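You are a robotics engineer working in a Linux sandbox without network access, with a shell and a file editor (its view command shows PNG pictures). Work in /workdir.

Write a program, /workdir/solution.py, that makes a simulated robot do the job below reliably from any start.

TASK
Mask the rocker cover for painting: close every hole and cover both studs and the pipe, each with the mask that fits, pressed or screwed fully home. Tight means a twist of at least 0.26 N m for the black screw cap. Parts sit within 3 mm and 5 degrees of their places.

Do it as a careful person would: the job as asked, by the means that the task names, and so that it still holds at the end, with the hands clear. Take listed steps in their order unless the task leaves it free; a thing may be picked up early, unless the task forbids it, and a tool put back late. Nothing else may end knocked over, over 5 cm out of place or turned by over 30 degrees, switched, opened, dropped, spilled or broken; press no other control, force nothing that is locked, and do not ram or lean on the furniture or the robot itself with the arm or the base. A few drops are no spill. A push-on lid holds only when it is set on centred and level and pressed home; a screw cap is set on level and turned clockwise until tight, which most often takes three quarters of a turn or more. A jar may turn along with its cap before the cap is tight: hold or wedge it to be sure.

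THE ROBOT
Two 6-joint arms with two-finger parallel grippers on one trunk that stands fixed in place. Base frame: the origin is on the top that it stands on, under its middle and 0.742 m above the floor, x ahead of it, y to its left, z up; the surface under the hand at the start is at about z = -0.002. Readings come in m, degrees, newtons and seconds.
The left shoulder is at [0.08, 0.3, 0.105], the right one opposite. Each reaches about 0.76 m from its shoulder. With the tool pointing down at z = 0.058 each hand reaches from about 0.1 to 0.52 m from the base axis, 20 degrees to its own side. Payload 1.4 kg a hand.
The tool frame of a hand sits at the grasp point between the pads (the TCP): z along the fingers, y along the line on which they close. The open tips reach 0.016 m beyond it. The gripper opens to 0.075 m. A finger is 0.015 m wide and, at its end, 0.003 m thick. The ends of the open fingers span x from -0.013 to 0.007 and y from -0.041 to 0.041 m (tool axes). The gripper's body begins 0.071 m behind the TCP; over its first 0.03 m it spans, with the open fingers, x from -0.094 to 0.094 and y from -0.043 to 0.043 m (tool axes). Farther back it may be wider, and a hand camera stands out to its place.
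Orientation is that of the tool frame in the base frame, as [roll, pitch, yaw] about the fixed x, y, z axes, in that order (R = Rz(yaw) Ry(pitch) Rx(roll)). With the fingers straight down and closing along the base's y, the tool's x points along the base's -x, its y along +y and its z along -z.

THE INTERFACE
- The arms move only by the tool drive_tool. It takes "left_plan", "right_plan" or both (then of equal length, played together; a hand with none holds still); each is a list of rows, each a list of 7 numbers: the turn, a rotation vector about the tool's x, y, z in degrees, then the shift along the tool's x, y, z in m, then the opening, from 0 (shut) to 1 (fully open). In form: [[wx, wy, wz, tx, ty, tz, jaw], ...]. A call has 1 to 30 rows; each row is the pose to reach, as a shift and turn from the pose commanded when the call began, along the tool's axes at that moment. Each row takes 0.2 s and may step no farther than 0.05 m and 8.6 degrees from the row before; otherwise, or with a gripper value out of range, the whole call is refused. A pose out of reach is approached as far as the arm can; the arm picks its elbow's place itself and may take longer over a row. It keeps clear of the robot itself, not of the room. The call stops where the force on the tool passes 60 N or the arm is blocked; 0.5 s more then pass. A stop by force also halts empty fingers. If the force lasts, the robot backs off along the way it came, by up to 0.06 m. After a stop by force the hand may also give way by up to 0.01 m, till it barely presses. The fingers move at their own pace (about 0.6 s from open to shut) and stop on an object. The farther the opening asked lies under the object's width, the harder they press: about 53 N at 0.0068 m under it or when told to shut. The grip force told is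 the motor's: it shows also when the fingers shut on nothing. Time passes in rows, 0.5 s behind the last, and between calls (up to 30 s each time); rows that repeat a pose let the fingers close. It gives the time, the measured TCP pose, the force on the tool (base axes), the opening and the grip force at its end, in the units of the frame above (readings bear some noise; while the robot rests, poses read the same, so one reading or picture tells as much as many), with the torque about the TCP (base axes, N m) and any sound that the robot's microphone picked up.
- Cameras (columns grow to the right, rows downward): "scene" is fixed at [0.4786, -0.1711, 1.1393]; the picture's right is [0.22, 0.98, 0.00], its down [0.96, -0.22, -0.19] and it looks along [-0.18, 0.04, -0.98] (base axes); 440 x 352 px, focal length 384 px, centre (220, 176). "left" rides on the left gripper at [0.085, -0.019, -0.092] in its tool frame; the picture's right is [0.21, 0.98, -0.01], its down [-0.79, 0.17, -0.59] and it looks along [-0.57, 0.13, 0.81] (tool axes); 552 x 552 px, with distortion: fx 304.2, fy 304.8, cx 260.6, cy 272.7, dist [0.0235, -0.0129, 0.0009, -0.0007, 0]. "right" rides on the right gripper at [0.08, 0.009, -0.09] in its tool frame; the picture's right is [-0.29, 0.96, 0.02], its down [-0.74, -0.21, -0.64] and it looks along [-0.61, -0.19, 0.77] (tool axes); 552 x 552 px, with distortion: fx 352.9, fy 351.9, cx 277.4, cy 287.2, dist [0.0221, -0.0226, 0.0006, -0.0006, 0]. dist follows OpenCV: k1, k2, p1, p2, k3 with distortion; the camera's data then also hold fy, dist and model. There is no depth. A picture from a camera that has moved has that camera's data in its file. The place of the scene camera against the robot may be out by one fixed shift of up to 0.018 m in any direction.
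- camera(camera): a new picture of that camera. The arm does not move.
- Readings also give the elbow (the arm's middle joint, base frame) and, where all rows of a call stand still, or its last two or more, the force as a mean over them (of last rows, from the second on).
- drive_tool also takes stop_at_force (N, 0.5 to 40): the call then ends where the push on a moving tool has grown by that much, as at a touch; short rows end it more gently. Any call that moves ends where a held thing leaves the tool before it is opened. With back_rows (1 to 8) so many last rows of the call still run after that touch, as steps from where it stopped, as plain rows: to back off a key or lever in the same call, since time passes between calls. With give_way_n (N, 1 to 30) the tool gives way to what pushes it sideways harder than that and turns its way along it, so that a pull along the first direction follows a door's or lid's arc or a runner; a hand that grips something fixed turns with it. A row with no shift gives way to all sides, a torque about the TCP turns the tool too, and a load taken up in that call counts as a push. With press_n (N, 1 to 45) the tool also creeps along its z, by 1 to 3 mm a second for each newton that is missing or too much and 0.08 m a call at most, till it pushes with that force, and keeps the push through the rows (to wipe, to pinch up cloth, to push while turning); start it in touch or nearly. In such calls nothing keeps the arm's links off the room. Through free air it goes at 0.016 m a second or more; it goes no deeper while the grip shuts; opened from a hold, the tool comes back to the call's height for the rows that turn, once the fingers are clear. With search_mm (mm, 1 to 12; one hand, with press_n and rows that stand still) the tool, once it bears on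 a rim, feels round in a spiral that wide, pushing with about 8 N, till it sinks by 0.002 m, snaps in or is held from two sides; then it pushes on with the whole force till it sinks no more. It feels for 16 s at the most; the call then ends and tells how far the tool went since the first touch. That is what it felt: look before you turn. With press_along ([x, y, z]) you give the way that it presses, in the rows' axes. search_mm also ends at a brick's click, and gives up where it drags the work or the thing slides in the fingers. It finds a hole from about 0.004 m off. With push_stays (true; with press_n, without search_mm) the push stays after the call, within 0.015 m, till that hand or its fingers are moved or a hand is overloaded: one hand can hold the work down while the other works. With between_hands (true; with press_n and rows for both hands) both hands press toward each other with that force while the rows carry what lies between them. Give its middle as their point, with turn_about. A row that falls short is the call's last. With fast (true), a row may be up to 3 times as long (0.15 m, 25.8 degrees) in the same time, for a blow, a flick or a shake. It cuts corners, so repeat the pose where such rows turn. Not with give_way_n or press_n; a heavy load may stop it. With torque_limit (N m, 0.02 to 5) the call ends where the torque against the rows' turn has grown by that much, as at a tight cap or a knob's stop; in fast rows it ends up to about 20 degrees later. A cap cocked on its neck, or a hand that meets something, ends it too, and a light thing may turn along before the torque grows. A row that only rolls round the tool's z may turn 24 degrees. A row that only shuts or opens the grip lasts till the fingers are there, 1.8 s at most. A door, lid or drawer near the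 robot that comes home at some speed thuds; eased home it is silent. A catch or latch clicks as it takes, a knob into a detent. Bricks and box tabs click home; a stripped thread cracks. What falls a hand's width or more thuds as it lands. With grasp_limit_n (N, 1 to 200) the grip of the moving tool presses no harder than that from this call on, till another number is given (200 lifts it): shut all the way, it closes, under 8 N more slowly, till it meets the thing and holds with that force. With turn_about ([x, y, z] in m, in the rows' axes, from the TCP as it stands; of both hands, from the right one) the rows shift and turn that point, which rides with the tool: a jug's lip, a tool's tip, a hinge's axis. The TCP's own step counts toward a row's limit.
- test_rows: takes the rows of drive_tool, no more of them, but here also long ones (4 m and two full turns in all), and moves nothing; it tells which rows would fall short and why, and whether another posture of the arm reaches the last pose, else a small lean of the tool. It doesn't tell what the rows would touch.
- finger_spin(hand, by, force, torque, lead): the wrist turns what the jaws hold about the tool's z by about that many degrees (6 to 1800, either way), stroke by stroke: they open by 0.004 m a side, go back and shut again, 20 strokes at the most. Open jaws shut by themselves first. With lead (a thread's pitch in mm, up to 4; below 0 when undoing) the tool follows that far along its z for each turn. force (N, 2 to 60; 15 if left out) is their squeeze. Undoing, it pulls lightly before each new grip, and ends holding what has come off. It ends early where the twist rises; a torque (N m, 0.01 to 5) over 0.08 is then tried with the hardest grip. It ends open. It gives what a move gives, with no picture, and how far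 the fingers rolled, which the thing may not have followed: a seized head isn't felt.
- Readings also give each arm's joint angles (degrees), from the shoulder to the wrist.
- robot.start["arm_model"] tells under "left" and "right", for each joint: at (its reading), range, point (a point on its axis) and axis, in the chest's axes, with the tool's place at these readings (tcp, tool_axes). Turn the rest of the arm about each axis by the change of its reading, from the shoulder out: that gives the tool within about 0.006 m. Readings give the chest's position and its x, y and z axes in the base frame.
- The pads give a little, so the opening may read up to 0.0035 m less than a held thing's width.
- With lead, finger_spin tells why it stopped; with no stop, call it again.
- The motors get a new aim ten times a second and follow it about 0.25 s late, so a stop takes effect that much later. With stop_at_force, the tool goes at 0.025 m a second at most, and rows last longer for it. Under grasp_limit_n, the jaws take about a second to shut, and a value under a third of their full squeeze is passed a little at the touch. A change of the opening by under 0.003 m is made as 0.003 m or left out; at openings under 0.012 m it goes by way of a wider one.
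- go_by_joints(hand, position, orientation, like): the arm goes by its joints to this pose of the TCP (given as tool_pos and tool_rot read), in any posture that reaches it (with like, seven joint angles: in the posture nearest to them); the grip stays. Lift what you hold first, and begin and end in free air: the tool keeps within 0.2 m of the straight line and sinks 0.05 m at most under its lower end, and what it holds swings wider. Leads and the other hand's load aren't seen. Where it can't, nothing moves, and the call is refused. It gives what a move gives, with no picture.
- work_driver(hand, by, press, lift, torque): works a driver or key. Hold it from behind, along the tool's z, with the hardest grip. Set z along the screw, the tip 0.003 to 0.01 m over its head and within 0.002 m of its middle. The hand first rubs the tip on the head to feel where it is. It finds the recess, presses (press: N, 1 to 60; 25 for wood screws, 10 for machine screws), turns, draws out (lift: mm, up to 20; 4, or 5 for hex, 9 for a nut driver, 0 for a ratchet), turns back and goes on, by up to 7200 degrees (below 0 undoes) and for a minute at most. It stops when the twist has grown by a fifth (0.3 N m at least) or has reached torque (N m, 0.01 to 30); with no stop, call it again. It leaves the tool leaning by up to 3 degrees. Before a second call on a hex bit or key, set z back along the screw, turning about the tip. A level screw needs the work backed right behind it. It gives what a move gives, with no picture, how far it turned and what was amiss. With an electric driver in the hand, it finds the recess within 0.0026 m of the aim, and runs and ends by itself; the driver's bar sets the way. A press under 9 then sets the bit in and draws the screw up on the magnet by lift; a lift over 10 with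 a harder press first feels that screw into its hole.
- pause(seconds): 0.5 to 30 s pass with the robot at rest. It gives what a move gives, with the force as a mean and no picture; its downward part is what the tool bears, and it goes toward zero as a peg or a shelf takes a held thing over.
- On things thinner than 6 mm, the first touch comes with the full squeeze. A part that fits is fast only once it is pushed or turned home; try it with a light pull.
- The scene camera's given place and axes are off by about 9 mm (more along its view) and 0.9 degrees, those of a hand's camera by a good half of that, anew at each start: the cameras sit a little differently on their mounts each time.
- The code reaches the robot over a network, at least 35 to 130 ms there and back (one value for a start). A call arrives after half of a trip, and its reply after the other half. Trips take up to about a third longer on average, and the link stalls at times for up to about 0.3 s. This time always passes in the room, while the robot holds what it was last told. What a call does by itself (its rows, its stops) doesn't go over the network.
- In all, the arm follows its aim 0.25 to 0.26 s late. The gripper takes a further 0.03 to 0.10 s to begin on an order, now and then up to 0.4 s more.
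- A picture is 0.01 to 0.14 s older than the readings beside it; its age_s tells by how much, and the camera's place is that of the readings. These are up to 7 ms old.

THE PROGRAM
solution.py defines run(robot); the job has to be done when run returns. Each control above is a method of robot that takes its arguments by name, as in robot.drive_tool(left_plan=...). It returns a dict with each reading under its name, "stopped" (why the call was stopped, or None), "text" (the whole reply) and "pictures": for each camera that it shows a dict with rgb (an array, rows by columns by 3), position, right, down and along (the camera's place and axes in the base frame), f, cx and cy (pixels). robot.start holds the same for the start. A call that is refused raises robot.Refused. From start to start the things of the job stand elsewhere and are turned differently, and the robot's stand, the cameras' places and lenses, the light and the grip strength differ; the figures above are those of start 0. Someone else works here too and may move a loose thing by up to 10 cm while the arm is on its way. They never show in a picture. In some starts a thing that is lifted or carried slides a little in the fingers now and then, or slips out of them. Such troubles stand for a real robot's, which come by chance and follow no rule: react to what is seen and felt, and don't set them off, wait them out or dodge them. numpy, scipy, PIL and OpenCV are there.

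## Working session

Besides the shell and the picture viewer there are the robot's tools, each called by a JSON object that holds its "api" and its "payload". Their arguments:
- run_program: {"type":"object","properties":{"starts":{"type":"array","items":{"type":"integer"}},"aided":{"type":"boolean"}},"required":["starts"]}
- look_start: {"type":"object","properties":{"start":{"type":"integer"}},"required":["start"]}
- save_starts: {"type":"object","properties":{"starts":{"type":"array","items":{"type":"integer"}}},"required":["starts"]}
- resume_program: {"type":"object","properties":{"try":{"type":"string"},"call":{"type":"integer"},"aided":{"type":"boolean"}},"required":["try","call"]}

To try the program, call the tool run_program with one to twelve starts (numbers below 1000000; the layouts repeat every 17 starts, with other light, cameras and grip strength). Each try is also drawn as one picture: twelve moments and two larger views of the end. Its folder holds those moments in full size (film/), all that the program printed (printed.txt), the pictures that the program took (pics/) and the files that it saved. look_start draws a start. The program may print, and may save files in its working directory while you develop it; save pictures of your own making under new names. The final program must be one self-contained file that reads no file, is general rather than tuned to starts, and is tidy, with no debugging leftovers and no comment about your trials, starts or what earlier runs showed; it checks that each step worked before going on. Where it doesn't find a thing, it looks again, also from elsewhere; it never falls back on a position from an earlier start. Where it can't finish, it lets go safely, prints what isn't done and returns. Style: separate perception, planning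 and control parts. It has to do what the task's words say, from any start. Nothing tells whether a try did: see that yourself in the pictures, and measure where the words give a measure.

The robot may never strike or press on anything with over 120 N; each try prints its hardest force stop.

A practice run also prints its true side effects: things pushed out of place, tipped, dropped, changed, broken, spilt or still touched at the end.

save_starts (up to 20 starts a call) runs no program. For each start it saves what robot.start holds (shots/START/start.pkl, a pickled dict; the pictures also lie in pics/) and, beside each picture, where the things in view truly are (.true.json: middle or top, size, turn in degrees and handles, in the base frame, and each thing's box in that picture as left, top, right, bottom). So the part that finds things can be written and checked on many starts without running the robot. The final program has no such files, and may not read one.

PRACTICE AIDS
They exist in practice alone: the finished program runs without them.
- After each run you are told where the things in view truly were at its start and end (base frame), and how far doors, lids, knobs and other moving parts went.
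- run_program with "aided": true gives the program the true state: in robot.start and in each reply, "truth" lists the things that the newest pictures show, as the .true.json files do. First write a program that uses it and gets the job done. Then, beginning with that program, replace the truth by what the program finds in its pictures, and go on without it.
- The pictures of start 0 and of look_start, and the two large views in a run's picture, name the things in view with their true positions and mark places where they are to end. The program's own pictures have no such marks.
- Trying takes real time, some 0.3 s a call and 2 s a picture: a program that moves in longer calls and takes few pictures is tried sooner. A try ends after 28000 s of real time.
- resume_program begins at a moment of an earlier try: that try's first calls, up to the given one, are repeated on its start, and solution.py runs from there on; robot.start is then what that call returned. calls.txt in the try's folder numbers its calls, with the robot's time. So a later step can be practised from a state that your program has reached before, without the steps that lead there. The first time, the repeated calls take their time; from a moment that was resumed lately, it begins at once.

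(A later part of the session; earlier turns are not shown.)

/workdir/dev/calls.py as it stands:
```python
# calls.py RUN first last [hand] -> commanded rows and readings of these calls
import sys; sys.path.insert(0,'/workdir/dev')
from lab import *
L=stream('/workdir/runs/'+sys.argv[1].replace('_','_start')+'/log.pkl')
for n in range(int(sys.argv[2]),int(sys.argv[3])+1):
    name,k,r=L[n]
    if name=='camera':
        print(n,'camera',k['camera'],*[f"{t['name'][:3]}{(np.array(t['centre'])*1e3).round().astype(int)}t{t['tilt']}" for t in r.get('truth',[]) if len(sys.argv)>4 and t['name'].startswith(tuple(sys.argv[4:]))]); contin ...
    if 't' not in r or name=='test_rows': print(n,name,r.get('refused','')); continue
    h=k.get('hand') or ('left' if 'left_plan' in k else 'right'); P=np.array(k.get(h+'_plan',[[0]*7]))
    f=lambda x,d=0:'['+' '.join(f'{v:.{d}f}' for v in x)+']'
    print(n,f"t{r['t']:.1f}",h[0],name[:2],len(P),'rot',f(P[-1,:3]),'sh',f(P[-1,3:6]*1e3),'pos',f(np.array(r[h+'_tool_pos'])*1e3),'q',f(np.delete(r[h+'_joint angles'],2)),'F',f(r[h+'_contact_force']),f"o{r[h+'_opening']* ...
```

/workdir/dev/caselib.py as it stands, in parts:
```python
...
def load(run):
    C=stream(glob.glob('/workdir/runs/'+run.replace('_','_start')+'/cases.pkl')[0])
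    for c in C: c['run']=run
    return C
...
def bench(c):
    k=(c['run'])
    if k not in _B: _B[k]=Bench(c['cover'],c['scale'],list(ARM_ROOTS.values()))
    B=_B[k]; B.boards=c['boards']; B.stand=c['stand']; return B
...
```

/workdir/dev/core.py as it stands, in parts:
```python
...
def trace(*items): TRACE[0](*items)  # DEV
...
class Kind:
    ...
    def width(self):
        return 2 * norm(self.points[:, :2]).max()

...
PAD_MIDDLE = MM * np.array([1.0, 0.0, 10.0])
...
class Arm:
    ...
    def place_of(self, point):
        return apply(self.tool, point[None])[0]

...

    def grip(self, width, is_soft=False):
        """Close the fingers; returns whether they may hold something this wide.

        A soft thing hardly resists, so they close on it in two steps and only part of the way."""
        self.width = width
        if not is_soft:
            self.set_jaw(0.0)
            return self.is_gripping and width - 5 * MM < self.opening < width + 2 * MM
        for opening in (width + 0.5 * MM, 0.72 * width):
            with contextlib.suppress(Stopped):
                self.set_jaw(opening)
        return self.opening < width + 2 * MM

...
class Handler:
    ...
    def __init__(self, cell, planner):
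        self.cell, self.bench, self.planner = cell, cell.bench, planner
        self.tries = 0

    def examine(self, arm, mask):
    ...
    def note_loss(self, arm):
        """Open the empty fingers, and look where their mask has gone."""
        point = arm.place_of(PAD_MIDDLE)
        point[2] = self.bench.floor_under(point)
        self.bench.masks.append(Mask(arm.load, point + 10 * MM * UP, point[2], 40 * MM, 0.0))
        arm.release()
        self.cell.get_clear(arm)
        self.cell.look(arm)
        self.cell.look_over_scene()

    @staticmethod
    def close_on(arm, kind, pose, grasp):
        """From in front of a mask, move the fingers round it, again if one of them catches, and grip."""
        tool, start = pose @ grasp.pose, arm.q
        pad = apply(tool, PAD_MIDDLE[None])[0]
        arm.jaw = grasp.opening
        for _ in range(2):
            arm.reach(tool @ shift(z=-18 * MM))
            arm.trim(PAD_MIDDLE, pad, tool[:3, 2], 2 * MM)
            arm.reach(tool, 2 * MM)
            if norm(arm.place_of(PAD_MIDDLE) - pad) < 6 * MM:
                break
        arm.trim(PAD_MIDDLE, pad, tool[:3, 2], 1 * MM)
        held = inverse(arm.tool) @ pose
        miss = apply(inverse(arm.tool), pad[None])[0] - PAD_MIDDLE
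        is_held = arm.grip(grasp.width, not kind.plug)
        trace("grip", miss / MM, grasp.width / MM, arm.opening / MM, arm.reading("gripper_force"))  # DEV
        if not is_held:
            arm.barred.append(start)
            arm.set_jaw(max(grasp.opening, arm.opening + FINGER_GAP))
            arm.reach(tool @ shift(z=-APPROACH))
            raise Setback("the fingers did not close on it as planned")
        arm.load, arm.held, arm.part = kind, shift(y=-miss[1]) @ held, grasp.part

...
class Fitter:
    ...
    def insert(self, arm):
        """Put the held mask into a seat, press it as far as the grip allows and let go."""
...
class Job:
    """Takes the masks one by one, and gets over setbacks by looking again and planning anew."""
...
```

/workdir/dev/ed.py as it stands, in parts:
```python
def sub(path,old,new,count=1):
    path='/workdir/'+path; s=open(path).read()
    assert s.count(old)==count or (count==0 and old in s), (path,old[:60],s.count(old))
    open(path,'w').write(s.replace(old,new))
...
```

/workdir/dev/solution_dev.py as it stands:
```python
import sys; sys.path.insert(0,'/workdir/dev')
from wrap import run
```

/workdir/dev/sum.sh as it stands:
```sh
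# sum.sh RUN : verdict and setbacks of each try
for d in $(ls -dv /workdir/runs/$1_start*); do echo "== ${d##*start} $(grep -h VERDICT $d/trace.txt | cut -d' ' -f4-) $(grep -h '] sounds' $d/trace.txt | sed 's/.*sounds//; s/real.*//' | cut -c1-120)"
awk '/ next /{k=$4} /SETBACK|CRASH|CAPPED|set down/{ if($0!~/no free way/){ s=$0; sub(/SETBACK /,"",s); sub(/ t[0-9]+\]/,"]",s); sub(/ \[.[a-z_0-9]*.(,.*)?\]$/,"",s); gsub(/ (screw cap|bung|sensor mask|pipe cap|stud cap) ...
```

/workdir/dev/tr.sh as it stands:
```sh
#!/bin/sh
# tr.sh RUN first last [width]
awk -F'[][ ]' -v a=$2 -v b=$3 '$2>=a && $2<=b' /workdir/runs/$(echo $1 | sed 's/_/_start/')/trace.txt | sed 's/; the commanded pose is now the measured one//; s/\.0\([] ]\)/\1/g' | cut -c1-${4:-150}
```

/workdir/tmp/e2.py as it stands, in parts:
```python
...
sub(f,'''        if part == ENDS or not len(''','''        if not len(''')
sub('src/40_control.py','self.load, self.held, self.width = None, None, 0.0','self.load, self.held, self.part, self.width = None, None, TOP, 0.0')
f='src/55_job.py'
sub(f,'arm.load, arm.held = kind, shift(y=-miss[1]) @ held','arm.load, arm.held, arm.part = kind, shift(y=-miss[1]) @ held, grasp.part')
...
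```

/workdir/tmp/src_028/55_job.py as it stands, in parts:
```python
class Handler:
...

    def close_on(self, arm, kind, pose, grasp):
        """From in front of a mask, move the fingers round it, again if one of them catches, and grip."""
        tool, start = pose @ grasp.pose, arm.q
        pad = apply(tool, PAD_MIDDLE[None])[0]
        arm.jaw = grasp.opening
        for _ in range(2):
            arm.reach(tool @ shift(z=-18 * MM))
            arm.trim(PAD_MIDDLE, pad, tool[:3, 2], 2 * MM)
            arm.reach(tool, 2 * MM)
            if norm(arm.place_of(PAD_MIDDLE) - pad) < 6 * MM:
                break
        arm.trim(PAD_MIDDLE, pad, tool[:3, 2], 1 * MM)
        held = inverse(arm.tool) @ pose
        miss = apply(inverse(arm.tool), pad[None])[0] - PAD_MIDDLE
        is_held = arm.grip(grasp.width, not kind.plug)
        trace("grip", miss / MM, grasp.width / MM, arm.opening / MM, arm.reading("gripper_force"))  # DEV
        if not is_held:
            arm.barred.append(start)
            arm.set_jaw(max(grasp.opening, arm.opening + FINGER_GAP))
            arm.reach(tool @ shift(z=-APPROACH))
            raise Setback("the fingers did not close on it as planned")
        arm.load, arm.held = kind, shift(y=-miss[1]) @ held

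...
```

```bash
cd /workdir && cat > tmp/e.py <<'EOF'
import sys; sys.path.insert(0,'/workdir/dev')
from ed import *
sub('src/40_control.py','''    def grip(self, width, is_soft=False):
        """Close the fingers; returns whether they may hold something this wide.

        A soft thing hardly resists, so they close on it in two steps and only part of the way."""
        self.width = width
        if not is_soft:
''','''    def grip(self, width, share=0.0):
        """Close the fingers; returns whether they may hold something this wide.

        A soft thing hardly resists, so they close on it in two steps and only to a share of its width."""
        self.width = width
        if not share:
''')
sub('src/40_control.py','0.72 * width','share * width')
sub('src/55_job.py','''        self.tries = 0
''','''        self.tries, self.losses = 0, collections.Counter()
''')
sub('src/55_job.py','''        point = arm.place_of(PAD_MIDDLE)
        point[2]''','''        self.losses[arm.load] += 1
        point = arm.place_of(PAD_MIDDLE)
        point[2]''')
sub('src/55_job.py','''    @staticmethod
    def close_on(arm, kind, pose, grasp):
        """From in front of a mask, move the fingers round it, again if one of them catches, and grip."""
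''','''    def close_on(self, arm, kind, pose, grasp):
        """From in front of a mask, move the fingers round it, again if one of them catches, and grip.

        Soft caps are gripped lightly, and a little tighter once they have slipped."""
''')
sub('src/55_job.py','arm.grip(grasp.width, not kind.plug)','arm.grip(grasp.width, 0.0 if kind.plug else max(0.72 - 0.06 * self.losses[kind], 0.6))')
EOF
python tmp/e.py && sh dev/build.sh final && python dev/lint.py; cp dev/solution_dev.py solution.py; cat > dev/exp.py <<'EOF'
# experiments by start number (only starts saved under shots/)
import pickle,numpy as np,core
from core import *
def number(R,among):
    for n in among:
        s=pickle.load(open(f'/workdir/shots/{n}/start.pkl','rb'))
        if np.allclose(s['pictures']['scene']['position'],R.start['pictures']['scene']['position'],atol=1e-4): return n
def setup(R):
    if number(R,range(47,60)) is not None:
        core.trace('EXP tight caps')
        work=core.Job.work
        def work2(J):
            for k in J.bench.kinds: J.handler.losses[k]=2
            work(J)
        core.Job.work=work2
EOF
```

```text
unused const INTER_CUBIC
unused const BORDER_REPLICATE
unused const RETR_LIST
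unused const MORPH_ELLIPSE
unused const RETR_EXTERNAL
```

{"api": "run_program", "payload": {"starts": [47,48,49,159,160,161,162,163,164,165,166], "aided": true}}

```text
start 47: the program ran to its end; ended at 1028 s after 792 calls; force stops 0; side effects: none; picture: runs/034_start47/film.png
truly, at the start (base frame, m): blue bung middle [0.564, -0.158, 0.014], turned -134.0 degrees; blue bung middle [0.192, -0.42, 0.014], turned -14.0 degrees; blue bung middle [0.132, 0.174, 0.014], turned -165.0 degrees; blue bung middle [0.491, 0.011, 0.014], turned 16.0 degrees; yellow bung middle [0.346, -0.608, 0.005], turned -147.0 degrees; yellow bung middle [0.407, 0.193, 0.005], turned 25.0 degrees; yellow bung middle [0.407, -0.631, 0.005], turned -31.0 degrees; yellow bung middle [0.237, 0.058, 0.005], turned 97.0 degrees; green stud cap middle [0.379, -0.492, 0.029], turned -74.0 degrees; red pipe cap middle [0.348, -0.519, 0.031], turned 160.0 degrees; black screw cap middle [0.517, -0.454, 0.012], turned 12.0 degrees; orange sensor mask middle [0.135, -0.099, 0.011], turned 27.0 degrees; mask board middle [0.28, 0.168, 0.007], turned -84.0 degrees; mask board middle [0.378, -0.453, 0.007], turned -74.0 degrees; rocker cover middle [0.322, -0.159, 0.038], turned 99.0 degrees
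truly, at the end (base frame, m): blue bung middle [0.339, -0.275, 0.053], turned -143.0 degrees; blue bung middle [0.328, -0.198, 0.053], turned 37.0 degrees; blue bung middle [0.316, -0.121, 0.053], turned -94.0 degrees; blue bung middle [0.304, -0.044, 0.053], turned 1.0 degrees; yellow bung middle [0.224, -0.036, 0.051], turned 97.0 degrees; yellow bung middle [0.379, -0.013, 0.051], turned 10.0 degrees; yellow bung middle [0.42, -0.282, 0.052], turned -12.0 degrees; red pipe cap middle [0.262, -0.021, 0.063], turned -104.0 degrees; black screw cap middle [0.296, -0.242, 0.065], turned 113.0 degrees; orange sensor mask middle [0.272, -0.088, 0.052], turned 97.0 degrees; mask board middle [0.378, -0.453, 0.007], turned -74.0 degrees

start 48: the program ran to its end; ended at 1329 s after 1004 calls; force stops 0; side effects: none; picture: runs/034_start48/film.png
truly, at the start (base frame, m): blue bung middle [0.048, -0.134, 0.015], turned -110.0 degrees; blue bung middle [0.133, 0.036, 0.015], turned -19.0 degrees; blue bung middle [0.544, 0.384, 0.015], turned -8.0 degrees; blue bung middle [0.161, 0.5, 0.015], turned -122.0 degrees; yellow bung middle [0.447, 0.154, 0.006], turned 13.0 degrees; yellow bung middle [0.416, 0.002, 0.006], turned -30.0 degrees; yellow bung middle [0.472, 0.633, 0.006], turned 156.0 degrees; green stud cap middle [0.251, -0.055, 0.031], turned 88.0 degrees; green stud cap middle [0.454, 0.573, 0.031], turned -26.0 degrees; red pipe cap middle [0.506, 0.581, 0.034], turned 132.0 degrees; black screw cap middle [0.367, -0.193, 0.013], turned 50.0 degrees; orange sensor mask middle [0.269, 0.644, 0.012], turned 47.0 degrees; mask board middle [0.426, 0.534, 0.008], turned 73.0 degrees; mask board middle [0.247, -0.119, 0.008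], turned 77.0 degrees; rocker cover middle [0.323, 0.191, 0.041], turned 76.0 degrees
truly, at the end (base frame, m): blue bung middle [0.292, 0.069, 0.057], turned -131.0 degrees; blue bung middle [0.354, 0.312, 0.057], turned 47.0 degrees; blue bung middle [0.334, 0.231, 0.057], turned 9.0 degrees; blue bung middle [0.313, 0.15, 0.057], turned 154.0 degrees; yellow bung middle [0.369, 0.027, 0.055], turned 4.0 degrees; yellow bung middle [0.441, 0.311, 0.055], turned 35.0 degrees; yellow bung middle [0.277, 0.353, 0.055], turned 134.0 degrees; yellow bung middle [0.205, 0.069, 0.055], turned 12.0 degrees; green stud cap middle [0.345, 0.098, 0.067], turned 88.0 degrees; green stud cap middle [0.386, 0.26, 0.067], turned -31.0 degrees; red pipe cap middle [0.321, 0.352, 0.069], turned 82.0 degrees; black screw cap middle [0.263, 0.119, 0.071], turned -18.0 degrees; orange sensor mask middle [0.303, 0.281, 0.056], turned 76.0 degrees; mask board middle [0.426, 0.534, 0.008], turned 73.0 degrees

start 49: the program ran to its end; ended at 1128 s after 829 calls; force stops 0; side effects: none; picture: runs/034_start49/film.png
truly, at the start (base frame, m): blue bung middle [0.462, -0.553, 0.017], turned -82.0 degrees; blue bung middle [0.104, -0.609, 0.017], turned -28.0 degrees; blue bung middle [0.169, 0.071, 0.017], turned -32.0 degrees; blue bung middle [0.513, 0.255, 0.017], turned -49.0 degrees; yellow bung middle [0.223, -0.479, 0.018], turned 40.0 degrees; yellow bung middle [0.298, 0.295, 0.008], turned 135.0 degrees; yellow bung middle [0.163, -0.523, 0.008], turned -154.0 degrees; yellow bung middle [0.365, 0.299, 0.008], turned 138.0 degrees; green stud cap middle [0.368, 0.24, 0.032], turned 155.0 degrees; red pipe cap middle [0.418, 0.192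, 0.035], turned -40.0 degrees; black screw cap middle [0.228, -0.609, 0.015], turned 15.0 degrees; orange sensor mask middle [0.463, 0.083, 0.014], turned -177.0 degrees; mask board middle [0.356, 0.181, 0.011], turned 83.0 degrees; rocker cover middle [0.316, -0.151, 0.041], turned 83.0 degrees; mask board middle [0.275, -0.49, 0.011], turned 84.0 degrees
truly, at the end (base frame, m): blue bung middle [0.303, -0.267, 0.056], turned -20.0 degrees; blue bung middle [0.312, -0.189, 0.056], turned 65.0 degrees; blue bung middle [0.321, -0.112, 0.057], turned -42.0 degrees; blue bung middle [0.33, -0.034, 0.056], turned -92.0 degrees; yellow bung middle [0.412, -0.024, 0.054], turned 145.0 degrees; yellow bung middle [0.254, -0.005, 0.054], turned -61.0 degrees; green stud cap middle [0.367, -0.078, 0.066], turned 107.0 degrees; red pipe cap middle [0.295, 0.0, 0.067], turned -77.0 degrees; black screw cap middle [0.27, -0.224, 0.069], turned 133.0 degrees; orange sensor mask middle [0.287, -0.068, 0.055], turned 83.0 degrees; mask board middle [0.277, -0.488, 0.011], turned 84.0 degrees

start 159: the program ran to its end; ended at 1308 s after 968 calls; force stops 0; side effects: none; picture: runs/034_start159/film.png
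truly, at the start (base frame, m): blue bung middle [0.099, -0.139, 0.012], turned -95.0 degrees; blue bung middle [0.122, -0.22, 0.012], turned -128.0 degrees; blue bung middle [0.147, 0.176, 0.012], turned -73.0 degrees; blue bung middle [0.472, 0.263, 0.012], turned -87.0 degrees; yellow bung middle [0.366, -0.431, 0.003], turned -135.0 degrees; yellow bung middle [0.292, 0.467, 0.003], turned 117.0 degrees; yellow bung middle [0.342, 0.256, 0.003], turned 39.0 degrees; green stud cap middle [0.324, -0.285, 0.027], turned -61.0 degrees; green stud cap middle [0.333, 0.374, 0.027], turned 145.0 degrees; red pipe cap middle [0.364, 0.401, 0.03], turned -25.0 degrees; black screw cap middle [0.45, -0.406, 0.01], turned 119.0 degrees; orange sensor mask middle [0.524, 0.175, 0.009], turned -129.0 degrees; mask board middle [0.329, 0.347, 0.006], turned 92.0 degrees; mask board middle [0.325, -0.348, 0.006], turned 95.0 degrees; rocker cover middle [0.32, -0.012, 0.036], turned 90.0 degrees
truly, at the end (base frame, m): blue bung middle [0.319, -0.051, 0.051], turned -112.0 degrees; blue bung middle [0.318, -0.13, 0.051], turned -169.0 degrees; blue bung middle [0.32, 0.028, 0.051], turned -57.0 degrees; blue bung middle [0.321, 0.106, 0.051], turned -121.0 degrees; yellow bung middle [0.398, -0.151, 0.049], turned 28.0 degrees; yellow bung middle [0.401, 0.125, 0.049], turned -80.0 degrees; yellow bung middle [0.238, -0.149, 0.049], turned 30.0 degrees; yellow bung middle [0.241, 0.127, 0.049], turned -164.0 degrees; green stud cap middle [0.36, -0.091, 0.061], turned -33.0 degrees; green stud cap middle [0.362, 0.067, 0.061], turned 107.0 degrees; red pipe cap middle [0.281, 0.136, 0.062], turned -75.0 degrees; black screw cap middle [0.28, -0.09, 0.064], turned -109.0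 degrees; orange sensor mask middle [0.281, 0.067, 0.05], turned 90.0 degrees; mask board middle [0.329, 0.347, 0.006], turned 92.0 degrees; mask board middle [0.325, -0.347, 0.006], turned 95.0 degrees

start 160: the program ran to its end; ended at 1249 s after 952 calls; force stops 1, the hardest at 60 N; side effects: none; picture: runs/034_start160/film.png
truly, at the start (base frame, m): blue bung middle [0.344, -0.447, 0.015], turned -87.0 degrees; blue bung middle [0.142, -0.577, 0.015], turned 121.0 degrees; blue bung middle [0.497, -0.025, 0.015], turned -50.0 degrees; blue bung middle [0.129, -0.085, 0.015], turned -112.0 degrees; yellow bung middle [0.483, -0.354, 0.005], turned -82.0 degrees; yellow bung middle [0.45, 0.161, 0.005], turned -31.0 degrees; yellow bung middle [0.451, -0.606, 0.005], turned -48.0 degrees; yellow bung middle [0.171, -0.15, 0.005], turned 164.0 degrees; red pipe cap middle [0.388, 0.171, 0.033], turned 46.0 degrees; black screw cap middle [0.22, -0.506, 0.013], turned -147.0 degrees; orange sensor mask middle [0.112, 0.098, 0.011], turned -91.0 degrees; rocker cover middle [0.322, -0.209, 0.04], turned 92.0 degrees; mask board middle [0.334, 0.139, 0.008], turned 95.0 degrees; mask board middle [0.341, -0.543, 0.008], turned 86.0 degrees
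truly, at the end (base frame, m): blue bung middle [0.32, -0.167, 0.056], turned -42.0 degrees; blue bung middle [0.324, -0.249, 0.056], turned -171.0 degrees; blue bung middle [0.327, -0.331, 0.056], turned -90.0 degrees; blue bung middle [0.317, -0.085, 0.056], turned -89.0 degrees; yellow bung middle [0.233, -0.068, 0.054], turned -42.0 degrees; yellow bung middle [0.411, -0.348, 0.054], turned 1.0 degrees; yellow bung middle [0.399, -0.061, 0.054], turned -22.0 degrees; yellow bung middle [0.245, -0.355, 0.054], turned -48.0 degrees; red pipe cap middle [0.275, -0.056, 0.067], turned 17.0 degrees; black screw cap middle [0.285, -0.291, 0.069], turned -128.0 degrees; orange sensor mask middle [0.278, -0.127, 0.055], turned 93.0 degrees; mask board middle [0.341, -0.543, 0.008], turned 86.0 degrees

start 161: the program ran to its end; ended at 1121 s after 818 calls; force stops 0; side effects: none; picture: runs/034_start161/film.png
truly, at the start (base frame, m): blue bung middle [0.039, -0.52, 0.016], turned 132.0 degrees; blue bung middle [0.049, -0.425, 0.016], turned 92.0 degrees; blue bung middle [0.219, 0.024, 0.016], turned -80.0 degrees; blue bung middle [0.099, -0.081, 0.016], turned -110.0 degrees; yellow bung middle [0.405, -0.411, 0.008], turned -2.0 degrees; yellow bung middle [0.182, -0.077, 0.008], turned 125.0 degrees; red pipe cap middle [0.395, 0.169, 0.034], turned -65.0 degrees; black screw cap middle [0.216, -0.721, 0.015], turned -47.0 degrees; orange sensor mask middle [0.102, 0.045, 0.013], turned 37.0 degrees; rocker cover middle [0.295, -0.25, 0.04], turned 81.0 degrees; mask board middle [0.377, 0.102, 0.01], turned 111.0 degrees; mask board middle [0.283, -0.613, 0.01], turned 42.0 degrees
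truly, at the end (base frame, m): blue bung middle [0.275, -0.364, 0.055], turned -161.0 degrees; blue bung middle [0.302, -0.213, 0.055], turned 179.0 degrees; blue bung middle [0.288, -0.288, 0.055], turned -141.0 degrees; blue bung middle [0.315, -0.137, 0.055], turned -77.0 degrees; yellow bung middle [0.394, -0.132, 0.053], turned 78.0 degrees; yellow bung middle [0.349, -0.396, 0.053], turned -98.0 degrees; yellow bung middle [0.196, -0.37, 0.053], turned -122.0 degrees; green stud cap middle [0.348, -0.182, 0.064], turned 141.0 degrees; green stud cap middle [0.322, -0.333, 0.064], turned 166.0 degrees; red pipe cap middle [0.282, -0.103, 0.065], turned -108.0 degrees; black screw cap middle [0.245, -0.32, 0.067], turned 99.0 degrees; orange sensor mask middle [0.27, -0.169, 0.054], turned 80.0 degrees; mask board middle [0.283, -0.613, 0.01], turned 42.0 degrees; rocker cover middle [0.295, -0.251, 0.04], turned 80.0 degrees

start 162: the program ran to its end; ended at 1189 s after 886 calls; force stops 0; side effects: none; picture: runs/034_start162/film.png
truly, at the start (base frame, m): blue bung middle [0.456, 0.021, 0.014], turned -169.0 degrees; blue bung middle [0.596, -0.077, 0.014], turned -153.0 degrees; blue bung middle [0.508, 0.233, 0.014], turned -102.0 degrees; blue bung middle [0.086, 0.453, 0.014], turned 53.0 degrees; yellow bung middle [0.213, -0.069, 0.005], turned -85.0 degrees; yellow bung middle [0.408, 0.564, 0.005], turned 80.0 degrees; yellow bung middle [0.052, -0.054, 0.005], turned -149.0 degrees; yellow bung middle [0.373, 0.613, 0.005], turned 93.0 degrees; red pipe cap middle [0.403, 0.481, 0.03], turned 58.0 degrees; black screw cap middle [0.19, -0.261, 0.012], turned -166.0 degrees; orange sensor mask middle [0.625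, 0.401, 0.011], turned 90.0 degrees; mask board middle [0.313, -0.169, 0.008], turned 84.0 degrees; mask board middle [0.365, 0.442, 0.008], turned 86.0 degrees
truly, at the end (base frame, m): blue bung middle [0.338, 0.27, 0.051], turned 179.0 degrees; blue bung middle [0.322, 0.048, 0.051], turned -95.0 degrees; blue bung middle [0.333, 0.196, 0.051], turned -95.0 degrees; blue bung middle [0.327, 0.122, 0.051], turned -63.0 degrees; yellow bung middle [0.265, 0.294, 0.049], turned 44.0 degrees; yellow bung middle [0.415, 0.282, 0.049], turned -61.0 degrees; yellow bung middle [0.395, 0.024, 0.049], turned 66.0 degrees; yellow bung middle [0.246, 0.035, 0.049], turned 107.0 degrees; green stud cap middle [0.374, 0.23, 0.059], turned -37.0 degrees; red pipe cap middle [0.304, 0.3, 0.061], turned 6.0 degrees; black screw cap middle [0.289, 0.088, 0.063], turned -115.0 degrees; orange sensor mask middle [0.299, 0.235, 0.049], turned 86.0 degrees; mask board middle [0.365, 0.442, 0.008], turned 86.0 degrees

start 163: the program ran to its end; ended at 1095 s after 818 calls; force stops 0; side effects: none; picture: runs/034_start163/film.png
truly, at the start (base frame, m): blue bung middle [0.12, -0.161, 0.013], turned -81.0 degrees; blue bung middle [0.559, -0.514, 0.013], turned 17.0 degrees; blue bung middle [0.077, 0.058, 0.013], turned -18.0 degrees; blue bung middle [0.421, 0.164, 0.013], turned -153.0 degrees; yellow bung middle [0.47, -0.176, 0.004], turned 59.0 degrees; yellow bung middle [0.481, 0.212, 0.004], turned 22.0 degrees; yellow bung middle [0.351, -0.624, 0.004], turned 78.0 degrees; green stud cap middle [0.311, -0.458, 0.03], turned 93.0 degrees; red pipe cap middle [0.372, -0.438, 0.032], turned 129.0 degrees; black screw cap middle [0.193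, -0.457, 0.011], turned 64.0 degrees; orange sensor mask middle [0.476, 0.285, 0.01], turned 65.0 degrees; mask board middle [0.341, -0.499, 0.006], turned 100.0 degrees; mask board middle [0.266, 0.164, 0.006], turned 99.0 degrees; rocker cover middle [0.301, -0.156, 0.039], turned 97.0 degrees
truly, at the end (base frame, m): blue bung middle [0.307, -0.197, 0.056], turned -112.0 degrees; blue bung middle [0.317, -0.281, 0.056], turned 80.0 degrees; blue bung middle [0.297, -0.113, 0.056], turned 67.0 degrees; blue bung middle [0.286, -0.029, 0.056], turned 174.0 degrees; yellow bung middle [0.199, -0.019, 0.054], turned 162.0 degrees; yellow bung middle [0.369, 0.002, 0.054], turned -61.0 degrees; yellow bung middle [0.405, -0.292, 0.054], turned -87.0 degrees; green stud cap middle [0.336, -0.066, 0.066], turned 0.0 degrees; red pipe cap middle [0.241, -0.003, 0.067], turned -163.0 degrees; black screw cap middle [0.271, -0.244, 0.069], turned -19.0 degrees; orange sensor mask middle [0.25, -0.076, 0.054], turned 97.0 degrees; mask board middle [0.341, -0.499, 0.006], turned 100.0 degrees

start 164: the program ran to its end; ended at 1217 s after 892 calls; force stops 0; side effects: none; picture: runs/034_start164/film.png
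truly, at the start (base frame, m): blue bung middle [0.501, -0.563, 0.01], turned 59.0 degrees; blue bung middle [0.205, -0.395, 0.01], turned 147.0 degrees; blue bung middle [0.094, -0.093, 0.01], turned 145.0 degrees; blue bung middle [0.386, 0.243, 0.01], turned -148.0 degrees; yellow bung middle [0.497, -0.404, 0.001], turned 65.0 degrees; yellow bung middle [0.084, 0.175, 0.001], turned 94.0 degrees; yellow bung middle [0.497, -0.259, 0.001], turned 63.0 degrees; yellow bung middle [0.141, -0.158, 0.001], turned -85.0 degrees; green stud cap middle [0.286, -0.482, 0.024], turned 61.0 degrees; red pipe cap middle [0.355, 0.16, 0.027], turned 129.0 degrees; black screw cap middle [0.22, -0.631, 0.008], turned -87.0 degrees; orange sensor mask middle [0.486, 0.05, 0.007], turned -174.0 degrees; mask board middle [0.319, -0.528, 0.004], turned 100.0 degrees; mask board middle [0.308, 0.132, 0.004], turned 93.0 degrees; rocker cover middle [0.334, -0.195, 0.033], turned 94.0 degrees
truly, at the end (base frame, m): blue bung middle [0.341, -0.307, 0.047], turned 95.0 degrees; blue bung middle [0.331, -0.157, 0.047], turned -143.0 degrees; blue bung middle [0.336, -0.232, 0.047], turned 86.0 degrees; blue bung middle [0.327, -0.082, 0.047], turned 166.0 degrees; yellow bung middle [0.418, -0.32, 0.045], turned -110.0 degrees; yellow bung middle [0.25, -0.068, 0.045], turned 16.0 degrees; yellow bung middle [0.401, -0.058, 0.045], turned 88.0 degrees; green stud cap middle [0.368, -0.117, 0.056], turned 58.0 degrees; red pipe cap middle [0.287, -0.056, 0.058], turned 103.0 degrees; black screw cap middle [0.302, -0.271, 0.059], turned 30.0 degrees; orange sensor mask middle [0.292, -0.122, 0.046], turned 94.0 degrees; mask board middle [0.319, -0.528, 0.004], turned 100.0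 degrees

start 165: the program ran to its end; ended at 1214 s after 887 calls; force stops 0; side effects: none; picture: runs/034_start165/film.png
truly, at the start (base frame, m): blue bung middle [0.031, -0.543, 0.015], turned -88.0 degrees; blue bung middle [0.094, -0.478, 0.015], turned -45.0 degrees; blue bung middle [0.524, 0.176, 0.015], turned -62.0 degrees; blue bung middle [0.206, 0.172, 0.015], turned 35.0 degrees; yellow bung middle [-0.029, -0.535, 0.006], turned 115.0 degrees; yellow bung middle [0.306, -0.004, 0.005], turned 97.0 degrees; yellow bung middle [0.119, -0.666, 0.006], turned -83.0 degrees; yellow bung middle [0.143, -0.138, 0.006], turned 128.0 degrees; red pipe cap middle [0.407, 0.138, 0.034], turned 63.0 degrees; black screw cap middle [0.423, -0.356, 0.013], turned 33.0 degrees; orange sensor mask middle [0.523, 0.046, 0.012], turned 159.0 degrees; rocker cover middle [0.282, -0.25, 0.041], turned 82.0 degrees; mask board middle [0.342, 0.083, 0.008], turned 81.0 degrees; mask board middle [0.276, -0.619, 0.008], turned 74.0 degrees
truly, at the end (base frame, m): blue bung middle [0.266, -0.376, 0.06], turned -17.0 degrees; blue bung middle [0.28, -0.292, 0.062], turned 39.0 degrees; blue bung middle [0.309, -0.123, 0.066], turned -112.0 degrees; blue bung middle [0.295, -0.208, 0.064], turned -25.0 degrees; yellow bung middle [0.177, -0.382, 0.057], turned -16.0 degrees; yellow bung middle [0.306, -0.004, 0.005], turned 97.0 degrees; yellow bung middle [0.398, -0.117, 0.065], turned 143.0 degrees; yellow bung middle [0.348, -0.412, 0.059], turned -87.0 degrees; green stud cap middle [0.317, -0.342, 0.072], turned -56.0 degrees; red pipe cap middle [0.273, -0.085, 0.079], turned -167.0 degrees; black screw cap middle [0.232, -0.327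, 0.075], turned 80.0 degrees; orange sensor mask middle [0.26, -0.158, 0.064], turned 80.0 degrees; mask board middle [0.276, -0.619, 0.008], turned 74.0 degrees

start 166: the program ran to its end; ended at 1118 s after 857 calls; force stops 0; side effects: none; picture: runs/034_start166/film.png
truly, at the start (base frame, m): blue bung middle [0.564, -0.158, 0.014], turned -134.0 degrees; blue bung middle [0.192, -0.42, 0.014], turned -14.0 degrees; blue bung middle [0.132, 0.174, 0.014], turned -165.0 degrees; blue bung middle [0.491, 0.011, 0.014], turned 16.0 degrees; yellow bung middle [0.345, -0.608, 0.005], turned -142.0 degrees; yellow bung middle [0.407, 0.193, 0.005], turned 25.0 degrees; yellow bung middle [0.407, -0.631, 0.005], turned -31.0 degrees; yellow bung middle [0.235, 0.063, 0.005], turned -137.0 degrees; green stud cap middle [0.284, 0.145, 0.029], turned -23.0 degrees; green stud cap middle [0.379, -0.492, 0.029], turned -74.0 degrees; red pipe cap middle [0.348, -0.519, 0.031], turned 160.0 degrees; black screw cap middle [0.517, -0.454, 0.012], turned 12.0 degrees; orange sensor mask middle [0.136, -0.098, 0.011], turned 27.0 degrees; mask board middle [0.28, 0.168, 0.007], turned -84.0 degrees; mask board middle [0.378, -0.453, 0.007], turned -74.0 degrees; rocker cover middle [0.322, -0.159, 0.038], turned 99.0 degrees
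truly, at the end (base frame, m): blue bung middle [0.339, -0.275, 0.053], turned -150.0 degrees; blue bung middle [0.327, -0.198, 0.053], turned 40.0 degrees; blue bung middle [0.316, -0.121, 0.053], turned -93.0 degrees; blue bung middle [0.304, -0.044, 0.053], turned -6.0 degrees; yellow bung middle [0.379, -0.013, 0.051], turned -28.0 degrees; yellow bung middle [0.264, -0.306, 0.051], turned -40.0 degrees; yellow bung middle [0.224, -0.036, 0.051], turned 128.0 degrees; yellow bung middle [0.42, -0.282, 0.051], turned -18.0 degrees; red pipe cap middle [0.262, -0.02, 0.063], turned 93.0 degrees; black screw cap middle [0.296, -0.242, 0.065], turned 114.0 degrees; orange sensor mask middle [0.272, -0.088, 0.052], turned 98.0 degrees; mask board middle [0.378, -0.453, 0.007], turned -74.0 degrees
```

```bash
cd /workdir && sh dev/sum.sh 034 40 | sed 's/\[[0-9]*\] [a-z]* absent; //g'; tail -5 runs/034_start165/printed.txt
```

```text
== 47 0 t=1018 bla-0.7 blu-0.0 blu-0.0 blu-0.0 blu-0.0 ora+0.1 red-1.7 gre+0.2 gre+0.2 yel+0.9 yel-0.1 yel-0.1 yel-0.1  [] 
[653] set down yellow [145.3 3.3 8.0]; [668] yellow stopped in row 7 (left hand): the held thing left the too; [672] yellow it has slipped out of the fingers; 
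== 48 0 t=1319 bla+0.2 blu-0.2 blu-0.2 blu-0.2 blu-0.2 ora+0.0 red-0.8 gre+0.4 gre+0.4 yel-0.1 yel-0.1 yel-0.1 yel-0.1  [] 
[934] set down yellow [123.2 -6.6 3.7]; 
== 49 0 t=1117 bla-0.2 blu-0.5 blu-0.5 blu+0.5 blu-0.5 ora-0.3 red-1.2 gre+0.7 gre+0.7 yel-0.5 yel-0.5 yel-0.5 yel-0.5  [(378, 'thud')] 
[380] orange stopped in row 7 (left hand): the held thing left the too; [384] orange it has slipped out of the fingers; 
== 159 0 t=1292 bla-0.7 blu-0.8 blu-0.8 blu-0.8 blu-0.8 ora-0.6 red-1.7 gre+0.3 gre+0.3 yel-0.9 yel-0.9 yel-0.9 yel-0.9  [] 
[298] blue it does not sit straight in its seat; [448] blue it does not sit straight in its seat; 
== 160 0 t=1239 bla-0.6 blu-0.2 blu-0.2 blu-0.2 blu-0.2 ora+0.1 red-1.5 gre+0.6 gre+0.6 yel-0.1 yel-0.1 yel-0.1 yel-0.1  [] 
[671] set down yellow [159.3 17.5 5.5]; 
== 161 0 t=1088 bla-0.9 blu-0.4 blu-0.4 blu-0.4 blu-0.4 ora-0.2 red-1.9 gre-0.0 gre-0.0 yel-0.4 yel-0.4 yel-0.4 yel-0.4  [] 

== 162 0 t=1178 bla+0.6 blu+0.7 blu+0.7 blu+0.7 blu+0.7 ora-0.2 red-0.5 gre+0.3 gre+0.3 yel+0.5 yel+0.5 yel+0.5 yel+0.5  [] 
== 163 0 t=1085 bla-0.6 blu+0.2 blu+0.2 blu+0.2 blu+0.2 ora-0.5 red-1.5 gre+0.7 gre+0.7 yel+0.3 yel+0.3 yel+0.3 yel+0.3  [] 

== 164 0 t=1207 bla-0.4 blu-0.1 blu-0.1 blu-0.1 blu-0.1 ora+0.0 red-0.4 gre+0.4 gre+0.4 yel-0.2 yel-0.2 yel-0.2 yel-0.2  [] 
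[329] set down green [185.5 -31.1 10.2]; [825] yellow the arm fell short; 
== 165 12 t=1179 bla+2.5! blu+1.4 blu+3.4! blu+5.4! blu+7.4! ora+6.7! red+7.6! gre+3.8! gre+7.8! yel+2.6! yel+0.6! yel+8.6! yel-!  [(829, 'pop, thud')] 
[419] set down orange [140.7 -45.9 15.9]; [797] yellow no way to grip it; [800] yellow no way to grip it; [826] yellow stopped in row 10 (right hand): the arm was blocked; the ; 
== 166 0 t=1108 bla-0.6 blu+0.0 blu+0.0 blu+0.0 blu+0.0 ora+0.2 red-1.6 gre+0.3 gre+0.3 yel-0.0 yel-0.0 yel-0.0 yel-0.0  [] 
[705] set down yellow [161.8 -53.6 8.1]; [787] set down yellow [134.8 -18.7 8.6]; 
```

View /workdir/runs/034_start165/film.png

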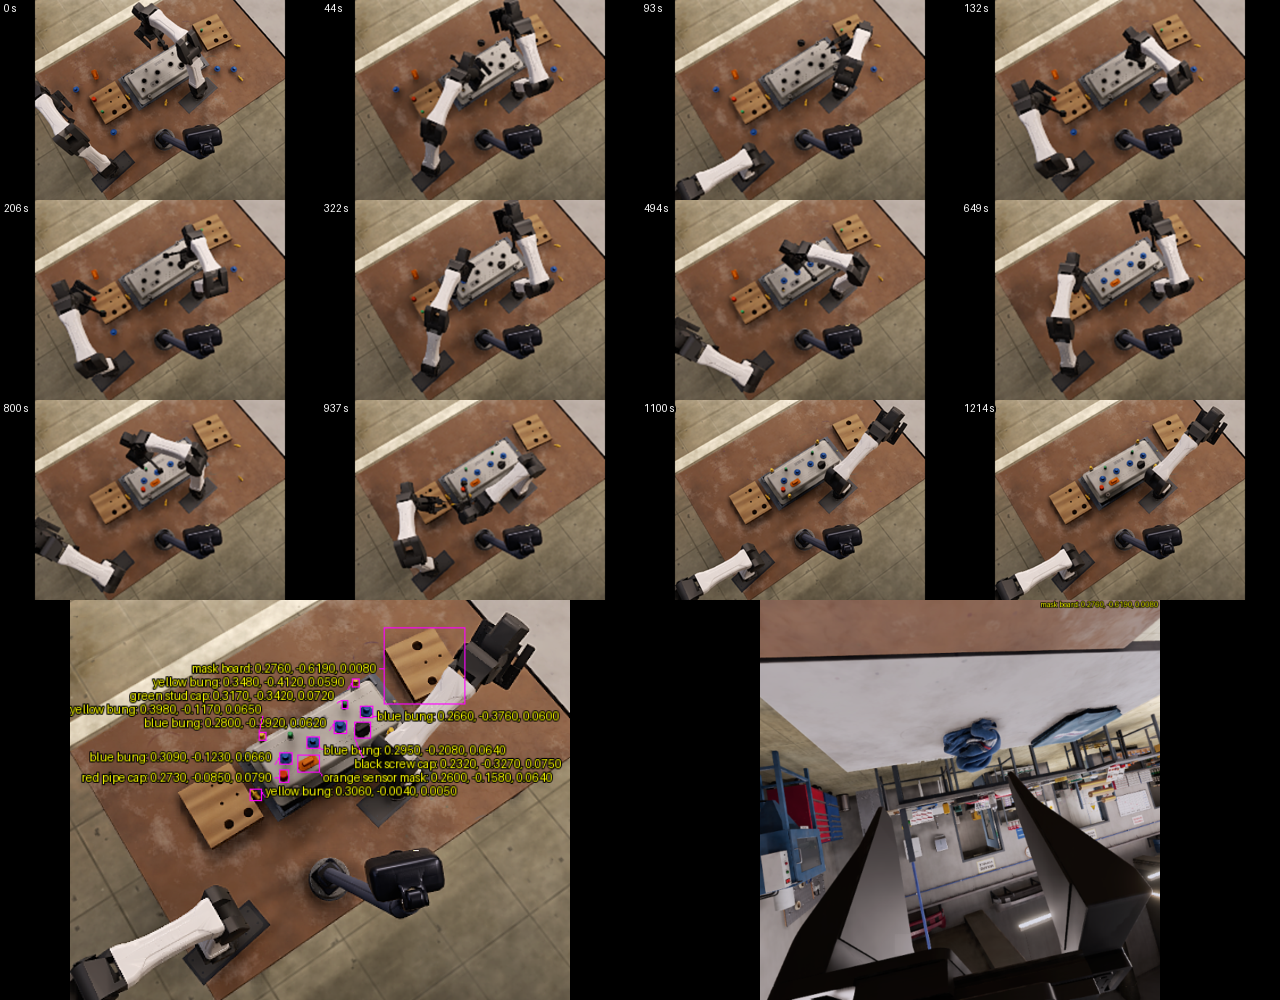

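```bash
cd /workdir && sh dev/tr.sh 034_165 785 900 200; python dev/calls.py 034_165 812 845 yel | cut -c1-190
```

```text
[786 t1063] seated #105 yellow tilt 3 ov 0.90/1.33 [0.5 -0.6 -1]
[786 t1063] next yellow bung [272.1 -63.9 68.8] 0.458 1
[791 t1072] examine #106 yellow [288 -22.9 15.9] tilt 100 ov 0.91/1.33 7.5
[791 t1072] plan left 7.5 1 15 100 [-56 36 78 63 -23 -54]
[797 t1082] examine #107 yellow [292.1 -16.3 8.3] tilt 98 ov 0.89/1.37 0
[797 t1082] SETBACK yellow bung no way to grip it ['pick']
[797 t1082] next yellow bung [292.1 -16.3 8.3] 0.458 2
[800 t1090] examine #108 yellow [293.5 -17.6 6.6] tilt 99 ov 0.98/1.42 0
[800 t1090] SETBACK yellow bung no way to grip it ['pick']
[800 t1090] search 80
[806 t1100] search 20
[811 t1106] next yellow bung [222.7 -78.2 68.8] 1.17 1
[814 t1110] examine #109 yellow [202 -105.5 59.9] tilt 1 ov 0.96/1.36 56.8
[814 t1110] plan right -0.0101 0 26.9 10 [50 0 114 60 -6 -25]
[817 t1114] examine #110 yellow [203.1 -105.8 60.4] tilt 2 ov 0.94/1.32 56.8
[820 t1121] grip [-0 -0.6 -0.4] 12.9 11.7 56.8
[822 t1123] held #111 yellow tilt 1 ov 0.87/0.99 [-0.7 -0.1 -0.4 0.8 -0.5 -0.3]
[824 t1126] stopped stopped in row 10 (right hand): the arm was blocked []
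[826 t1127] SETBACK yellow bung stopped in row 10 (right hand): the arm was blocked ['advance', 'insert', 'bring_over', 'approach', 'go', 'travel', 'travel', 'command']
[827 t1127] held #112 yellow tilt 55 ov 0.96/1.08 [3 -0 -1.6 0.4 -13.4 -0.1]
[830 t1132] held #113 yellow tilt 20 ov 0.93/1.06 [-2.8 -0 2.7 -0.4 21.1 -0]
[833 t1135] held #114 yellow tilt 1 ov 0.92/1.22 [-0 -0.2 0 -0.6 0.3 0.3]
[842 t1144] held #115 yellow tilt 3 ov 0.96/1.15 [-0 -0 -0 -0 -0.3 0]
[842 t1144] entry [0 0] [0.8 -1.4 1.5] 13.6 true 0.072 4
[844 t1146] held #116 yellow tilt 4 ov 0.93/1.19 [0.2 -0.1 0 -0.4 0.5 0.2]
[856 t1158] held #117 yellow tilt 4 ov 0.95/1.15 [0 0 0.1 -0.1 0 -0]
[856 t1158] entry [0 0] [-0.2 -0.9 -4.5] 4.8 true 0.067 6
[857] press 6/10 12/6.4 20/3.2 27/-1.1/snap
[865 t1173] seated #118 yellow tilt 1 ov 0.95/1.33 [0.3 0.1 0]
[869 t1179] PRINT All masks are home.
[882 t1204] VERDICT 12 t=1179 bla+2.5! blu+1.4 blu+3.4! blu+5.4! blu+7.4! ora+6.7! red+7.6! gre+3.8! gre+7.8! yel+2.6! yel+0.6! yel+8.6! yel-!
[887 t1214] sounds [(829, 'pop, thud')] real 2e+03 cpu 84.4 rss 220
812 test_rows 
813 t1109.9 r dr 14 rot [-41 40 -47] sh [215 280 22] pos [273 -80 141] q [37 8 93 69 74 0] F [1 -1 0] o74.7  
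814 camera right yel[218 -90  56]t0 yel[306  -4   5]t99 yel[ 389 -114   56]t1 yel[ 348 -410   56]t1
815 test_rows 
816 t1113.8 r dr 9 rot [8 8 -39] sh [65 -2 11] pos [222 -111 114] q [49 -1 108 68 83 -26] F [1 1 0] o54.8  
817 camera right yel[218 -90  56]t0 yel[306  -4   5]t99 yel[ 389 -114   56]t1 yel[ 348 -410   56]t1
818 t1117.1 r dr 5 rot [1 -0 1] sh [1 1 16] pos [221 -112 98] q [50 -2 112 64 84 -26] F [2 2 -0] o26.7  
819 t1118.7 r dr 5 rot [-1 1 0] sh [0 -1 24] pos [221 -108 79] q [50 -0 115 60 84 -26] F [1 -0 2] o26.7  
820 t1120.8 r dr 5 rot [0 -0 0] sh [0 -0 0] pos [221 -108 78] q [50 -0 114 60 84 -26] F [-1 0 1] o11.7  
821 t1122.6 r dr 6 rot [1 -2 -0] sh [-7 -3 -53] pos [217 -114 105] q [50 0 108 69 83 -26] F [-0 -2 -14] o11.7  
822 camera right yel[212 -95  81]t3 yel[306  -4   5]t99 yel[ 383 -114   61]t5 yel[ 351 -412   58]t6
823 test_rows 
824 t1125.7 r dr 16 rot [5 -2 56] sh [274 -18 -20] pos [262 -164 226] q [9 -23 109 67 43 -34] F [-0 11 -6] o11.8  stopped in row 10 (right hand): the arm was blocked; the com
825 t1126.5 l go 1 rot [0 0 0] sh [0 0 0] pos [308 388 288] q [-20 -20 89 70 89 1] F [0 -0 -1] o75.0  
826 t1127.3 r go 1 rot [0 0 0] sh [0 0 0] pos [247 -150 210] q [12 -20 110 68 43 -31] F [-1 7 -8] o11.7  
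827 camera right yel[ 244 -129  195]t34 yel[306  -4   5]t99 yel[ 413 -150  161]t20 yel[ 354 -429   71]t20
828 test_rows 
829 t1132.5 r dr 20 rot [52 13 110] sh [221 -73 -120] pos [188 -380 112] q [-41 -11 119 79 86 18] F [0 0 0] o11.7 pop, thud 
830 camera right yel[ 179 -387   87]t22 yel[306  -4   5]t99 yel[ 398 -117   65]t1 yel[ 348 -412   59]t1
831 test_rows 
832 t1135.1 r dr 7 rot [1 -23 9] sh [3 -0 7] pos [180 -374 106] q [-33 -32 131 71 98 36] F [0 -2 1] o11.7  
833 camera right yel[ 176 -385   86]t3 yel[306  -4   5]t99 yel[ 398 -117   65]t1 yel[ 348 -412   59]t1
834 t1137.2 r dr 5 rot [1 0 -1] sh [3 2 10] pos [181 -373 96] q [-31 -31 133 69 99 38] F [-1 -0 1] o11.7  
835 t1138.2 r dr 2 rot [-0 -1 0] sh [-3 1 0] pos [184 -375 96] q [-31 -31 133 68 99 38] F [0 0 1] o11.7  
836 t1139.2 r dr 2 rot [0 -0 0] sh [-1 -0 0] pos [184 -375 96] q [-31 -31 133 68 99 38] F [-0 -1 1] o11.7  
837 t1140.4 r dr 3 rot [1 1 -0] sh [1 -0 3] pos [183 -376 94] q [-31 -30 132 68 100 38] F [-0 -0 1] o11.7  
838 t1141.4 r dr 2 rot [1 1 -0] sh [1 -0 2] pos [183 -376 92] q [-31 -29 132 68 100 38] F [1 1 6] o11.7  
839 t1142.4 r dr 2 rot [1 1 -0] sh [1 -0 2] pos [183 -376 91] q [-31 -28 132 68 100 38] F [-2 0 7] o11.7  
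840 t1143.4 r dr 2 rot [1 1 -0] sh [1 -0 2] pos [183 -376 91] q [-31 -27 132 69 100 38] F [-2 2 12] o11.7  
841 t1144.4 r dr 2 rot [1 1 -0] sh [1 -0 2] pos [184 -376 91] q [-31 -26 131 69 100 38] F [-1 1 14] o11.7  
842 camera right yel[ 179 -387   72]t4 yel[306  -4   5]t99 yel[ 398 -117   65]t1 yel[ 348 -412   59]t1
843 t1146.3 r dr 5 rot [-1 -1 0] sh [-7 2 -17] pos [185 -377 93] q [-31 -25 130 70 100 38] F [-0 1 -1] o11.7  
844 camera right yel[ 180 -387   72]t6 yel[306  -4   5]t99 yel[ 398 -117   65]t1 yel[ 348 -412   59]t1
845 t1148.3 r dr 5 rot [-3 -3 1] sh [9 -2 0] pos [182 -374 98] q [-31 -31 132 69 100 38] F [-0 -1 1] o11.7  
```

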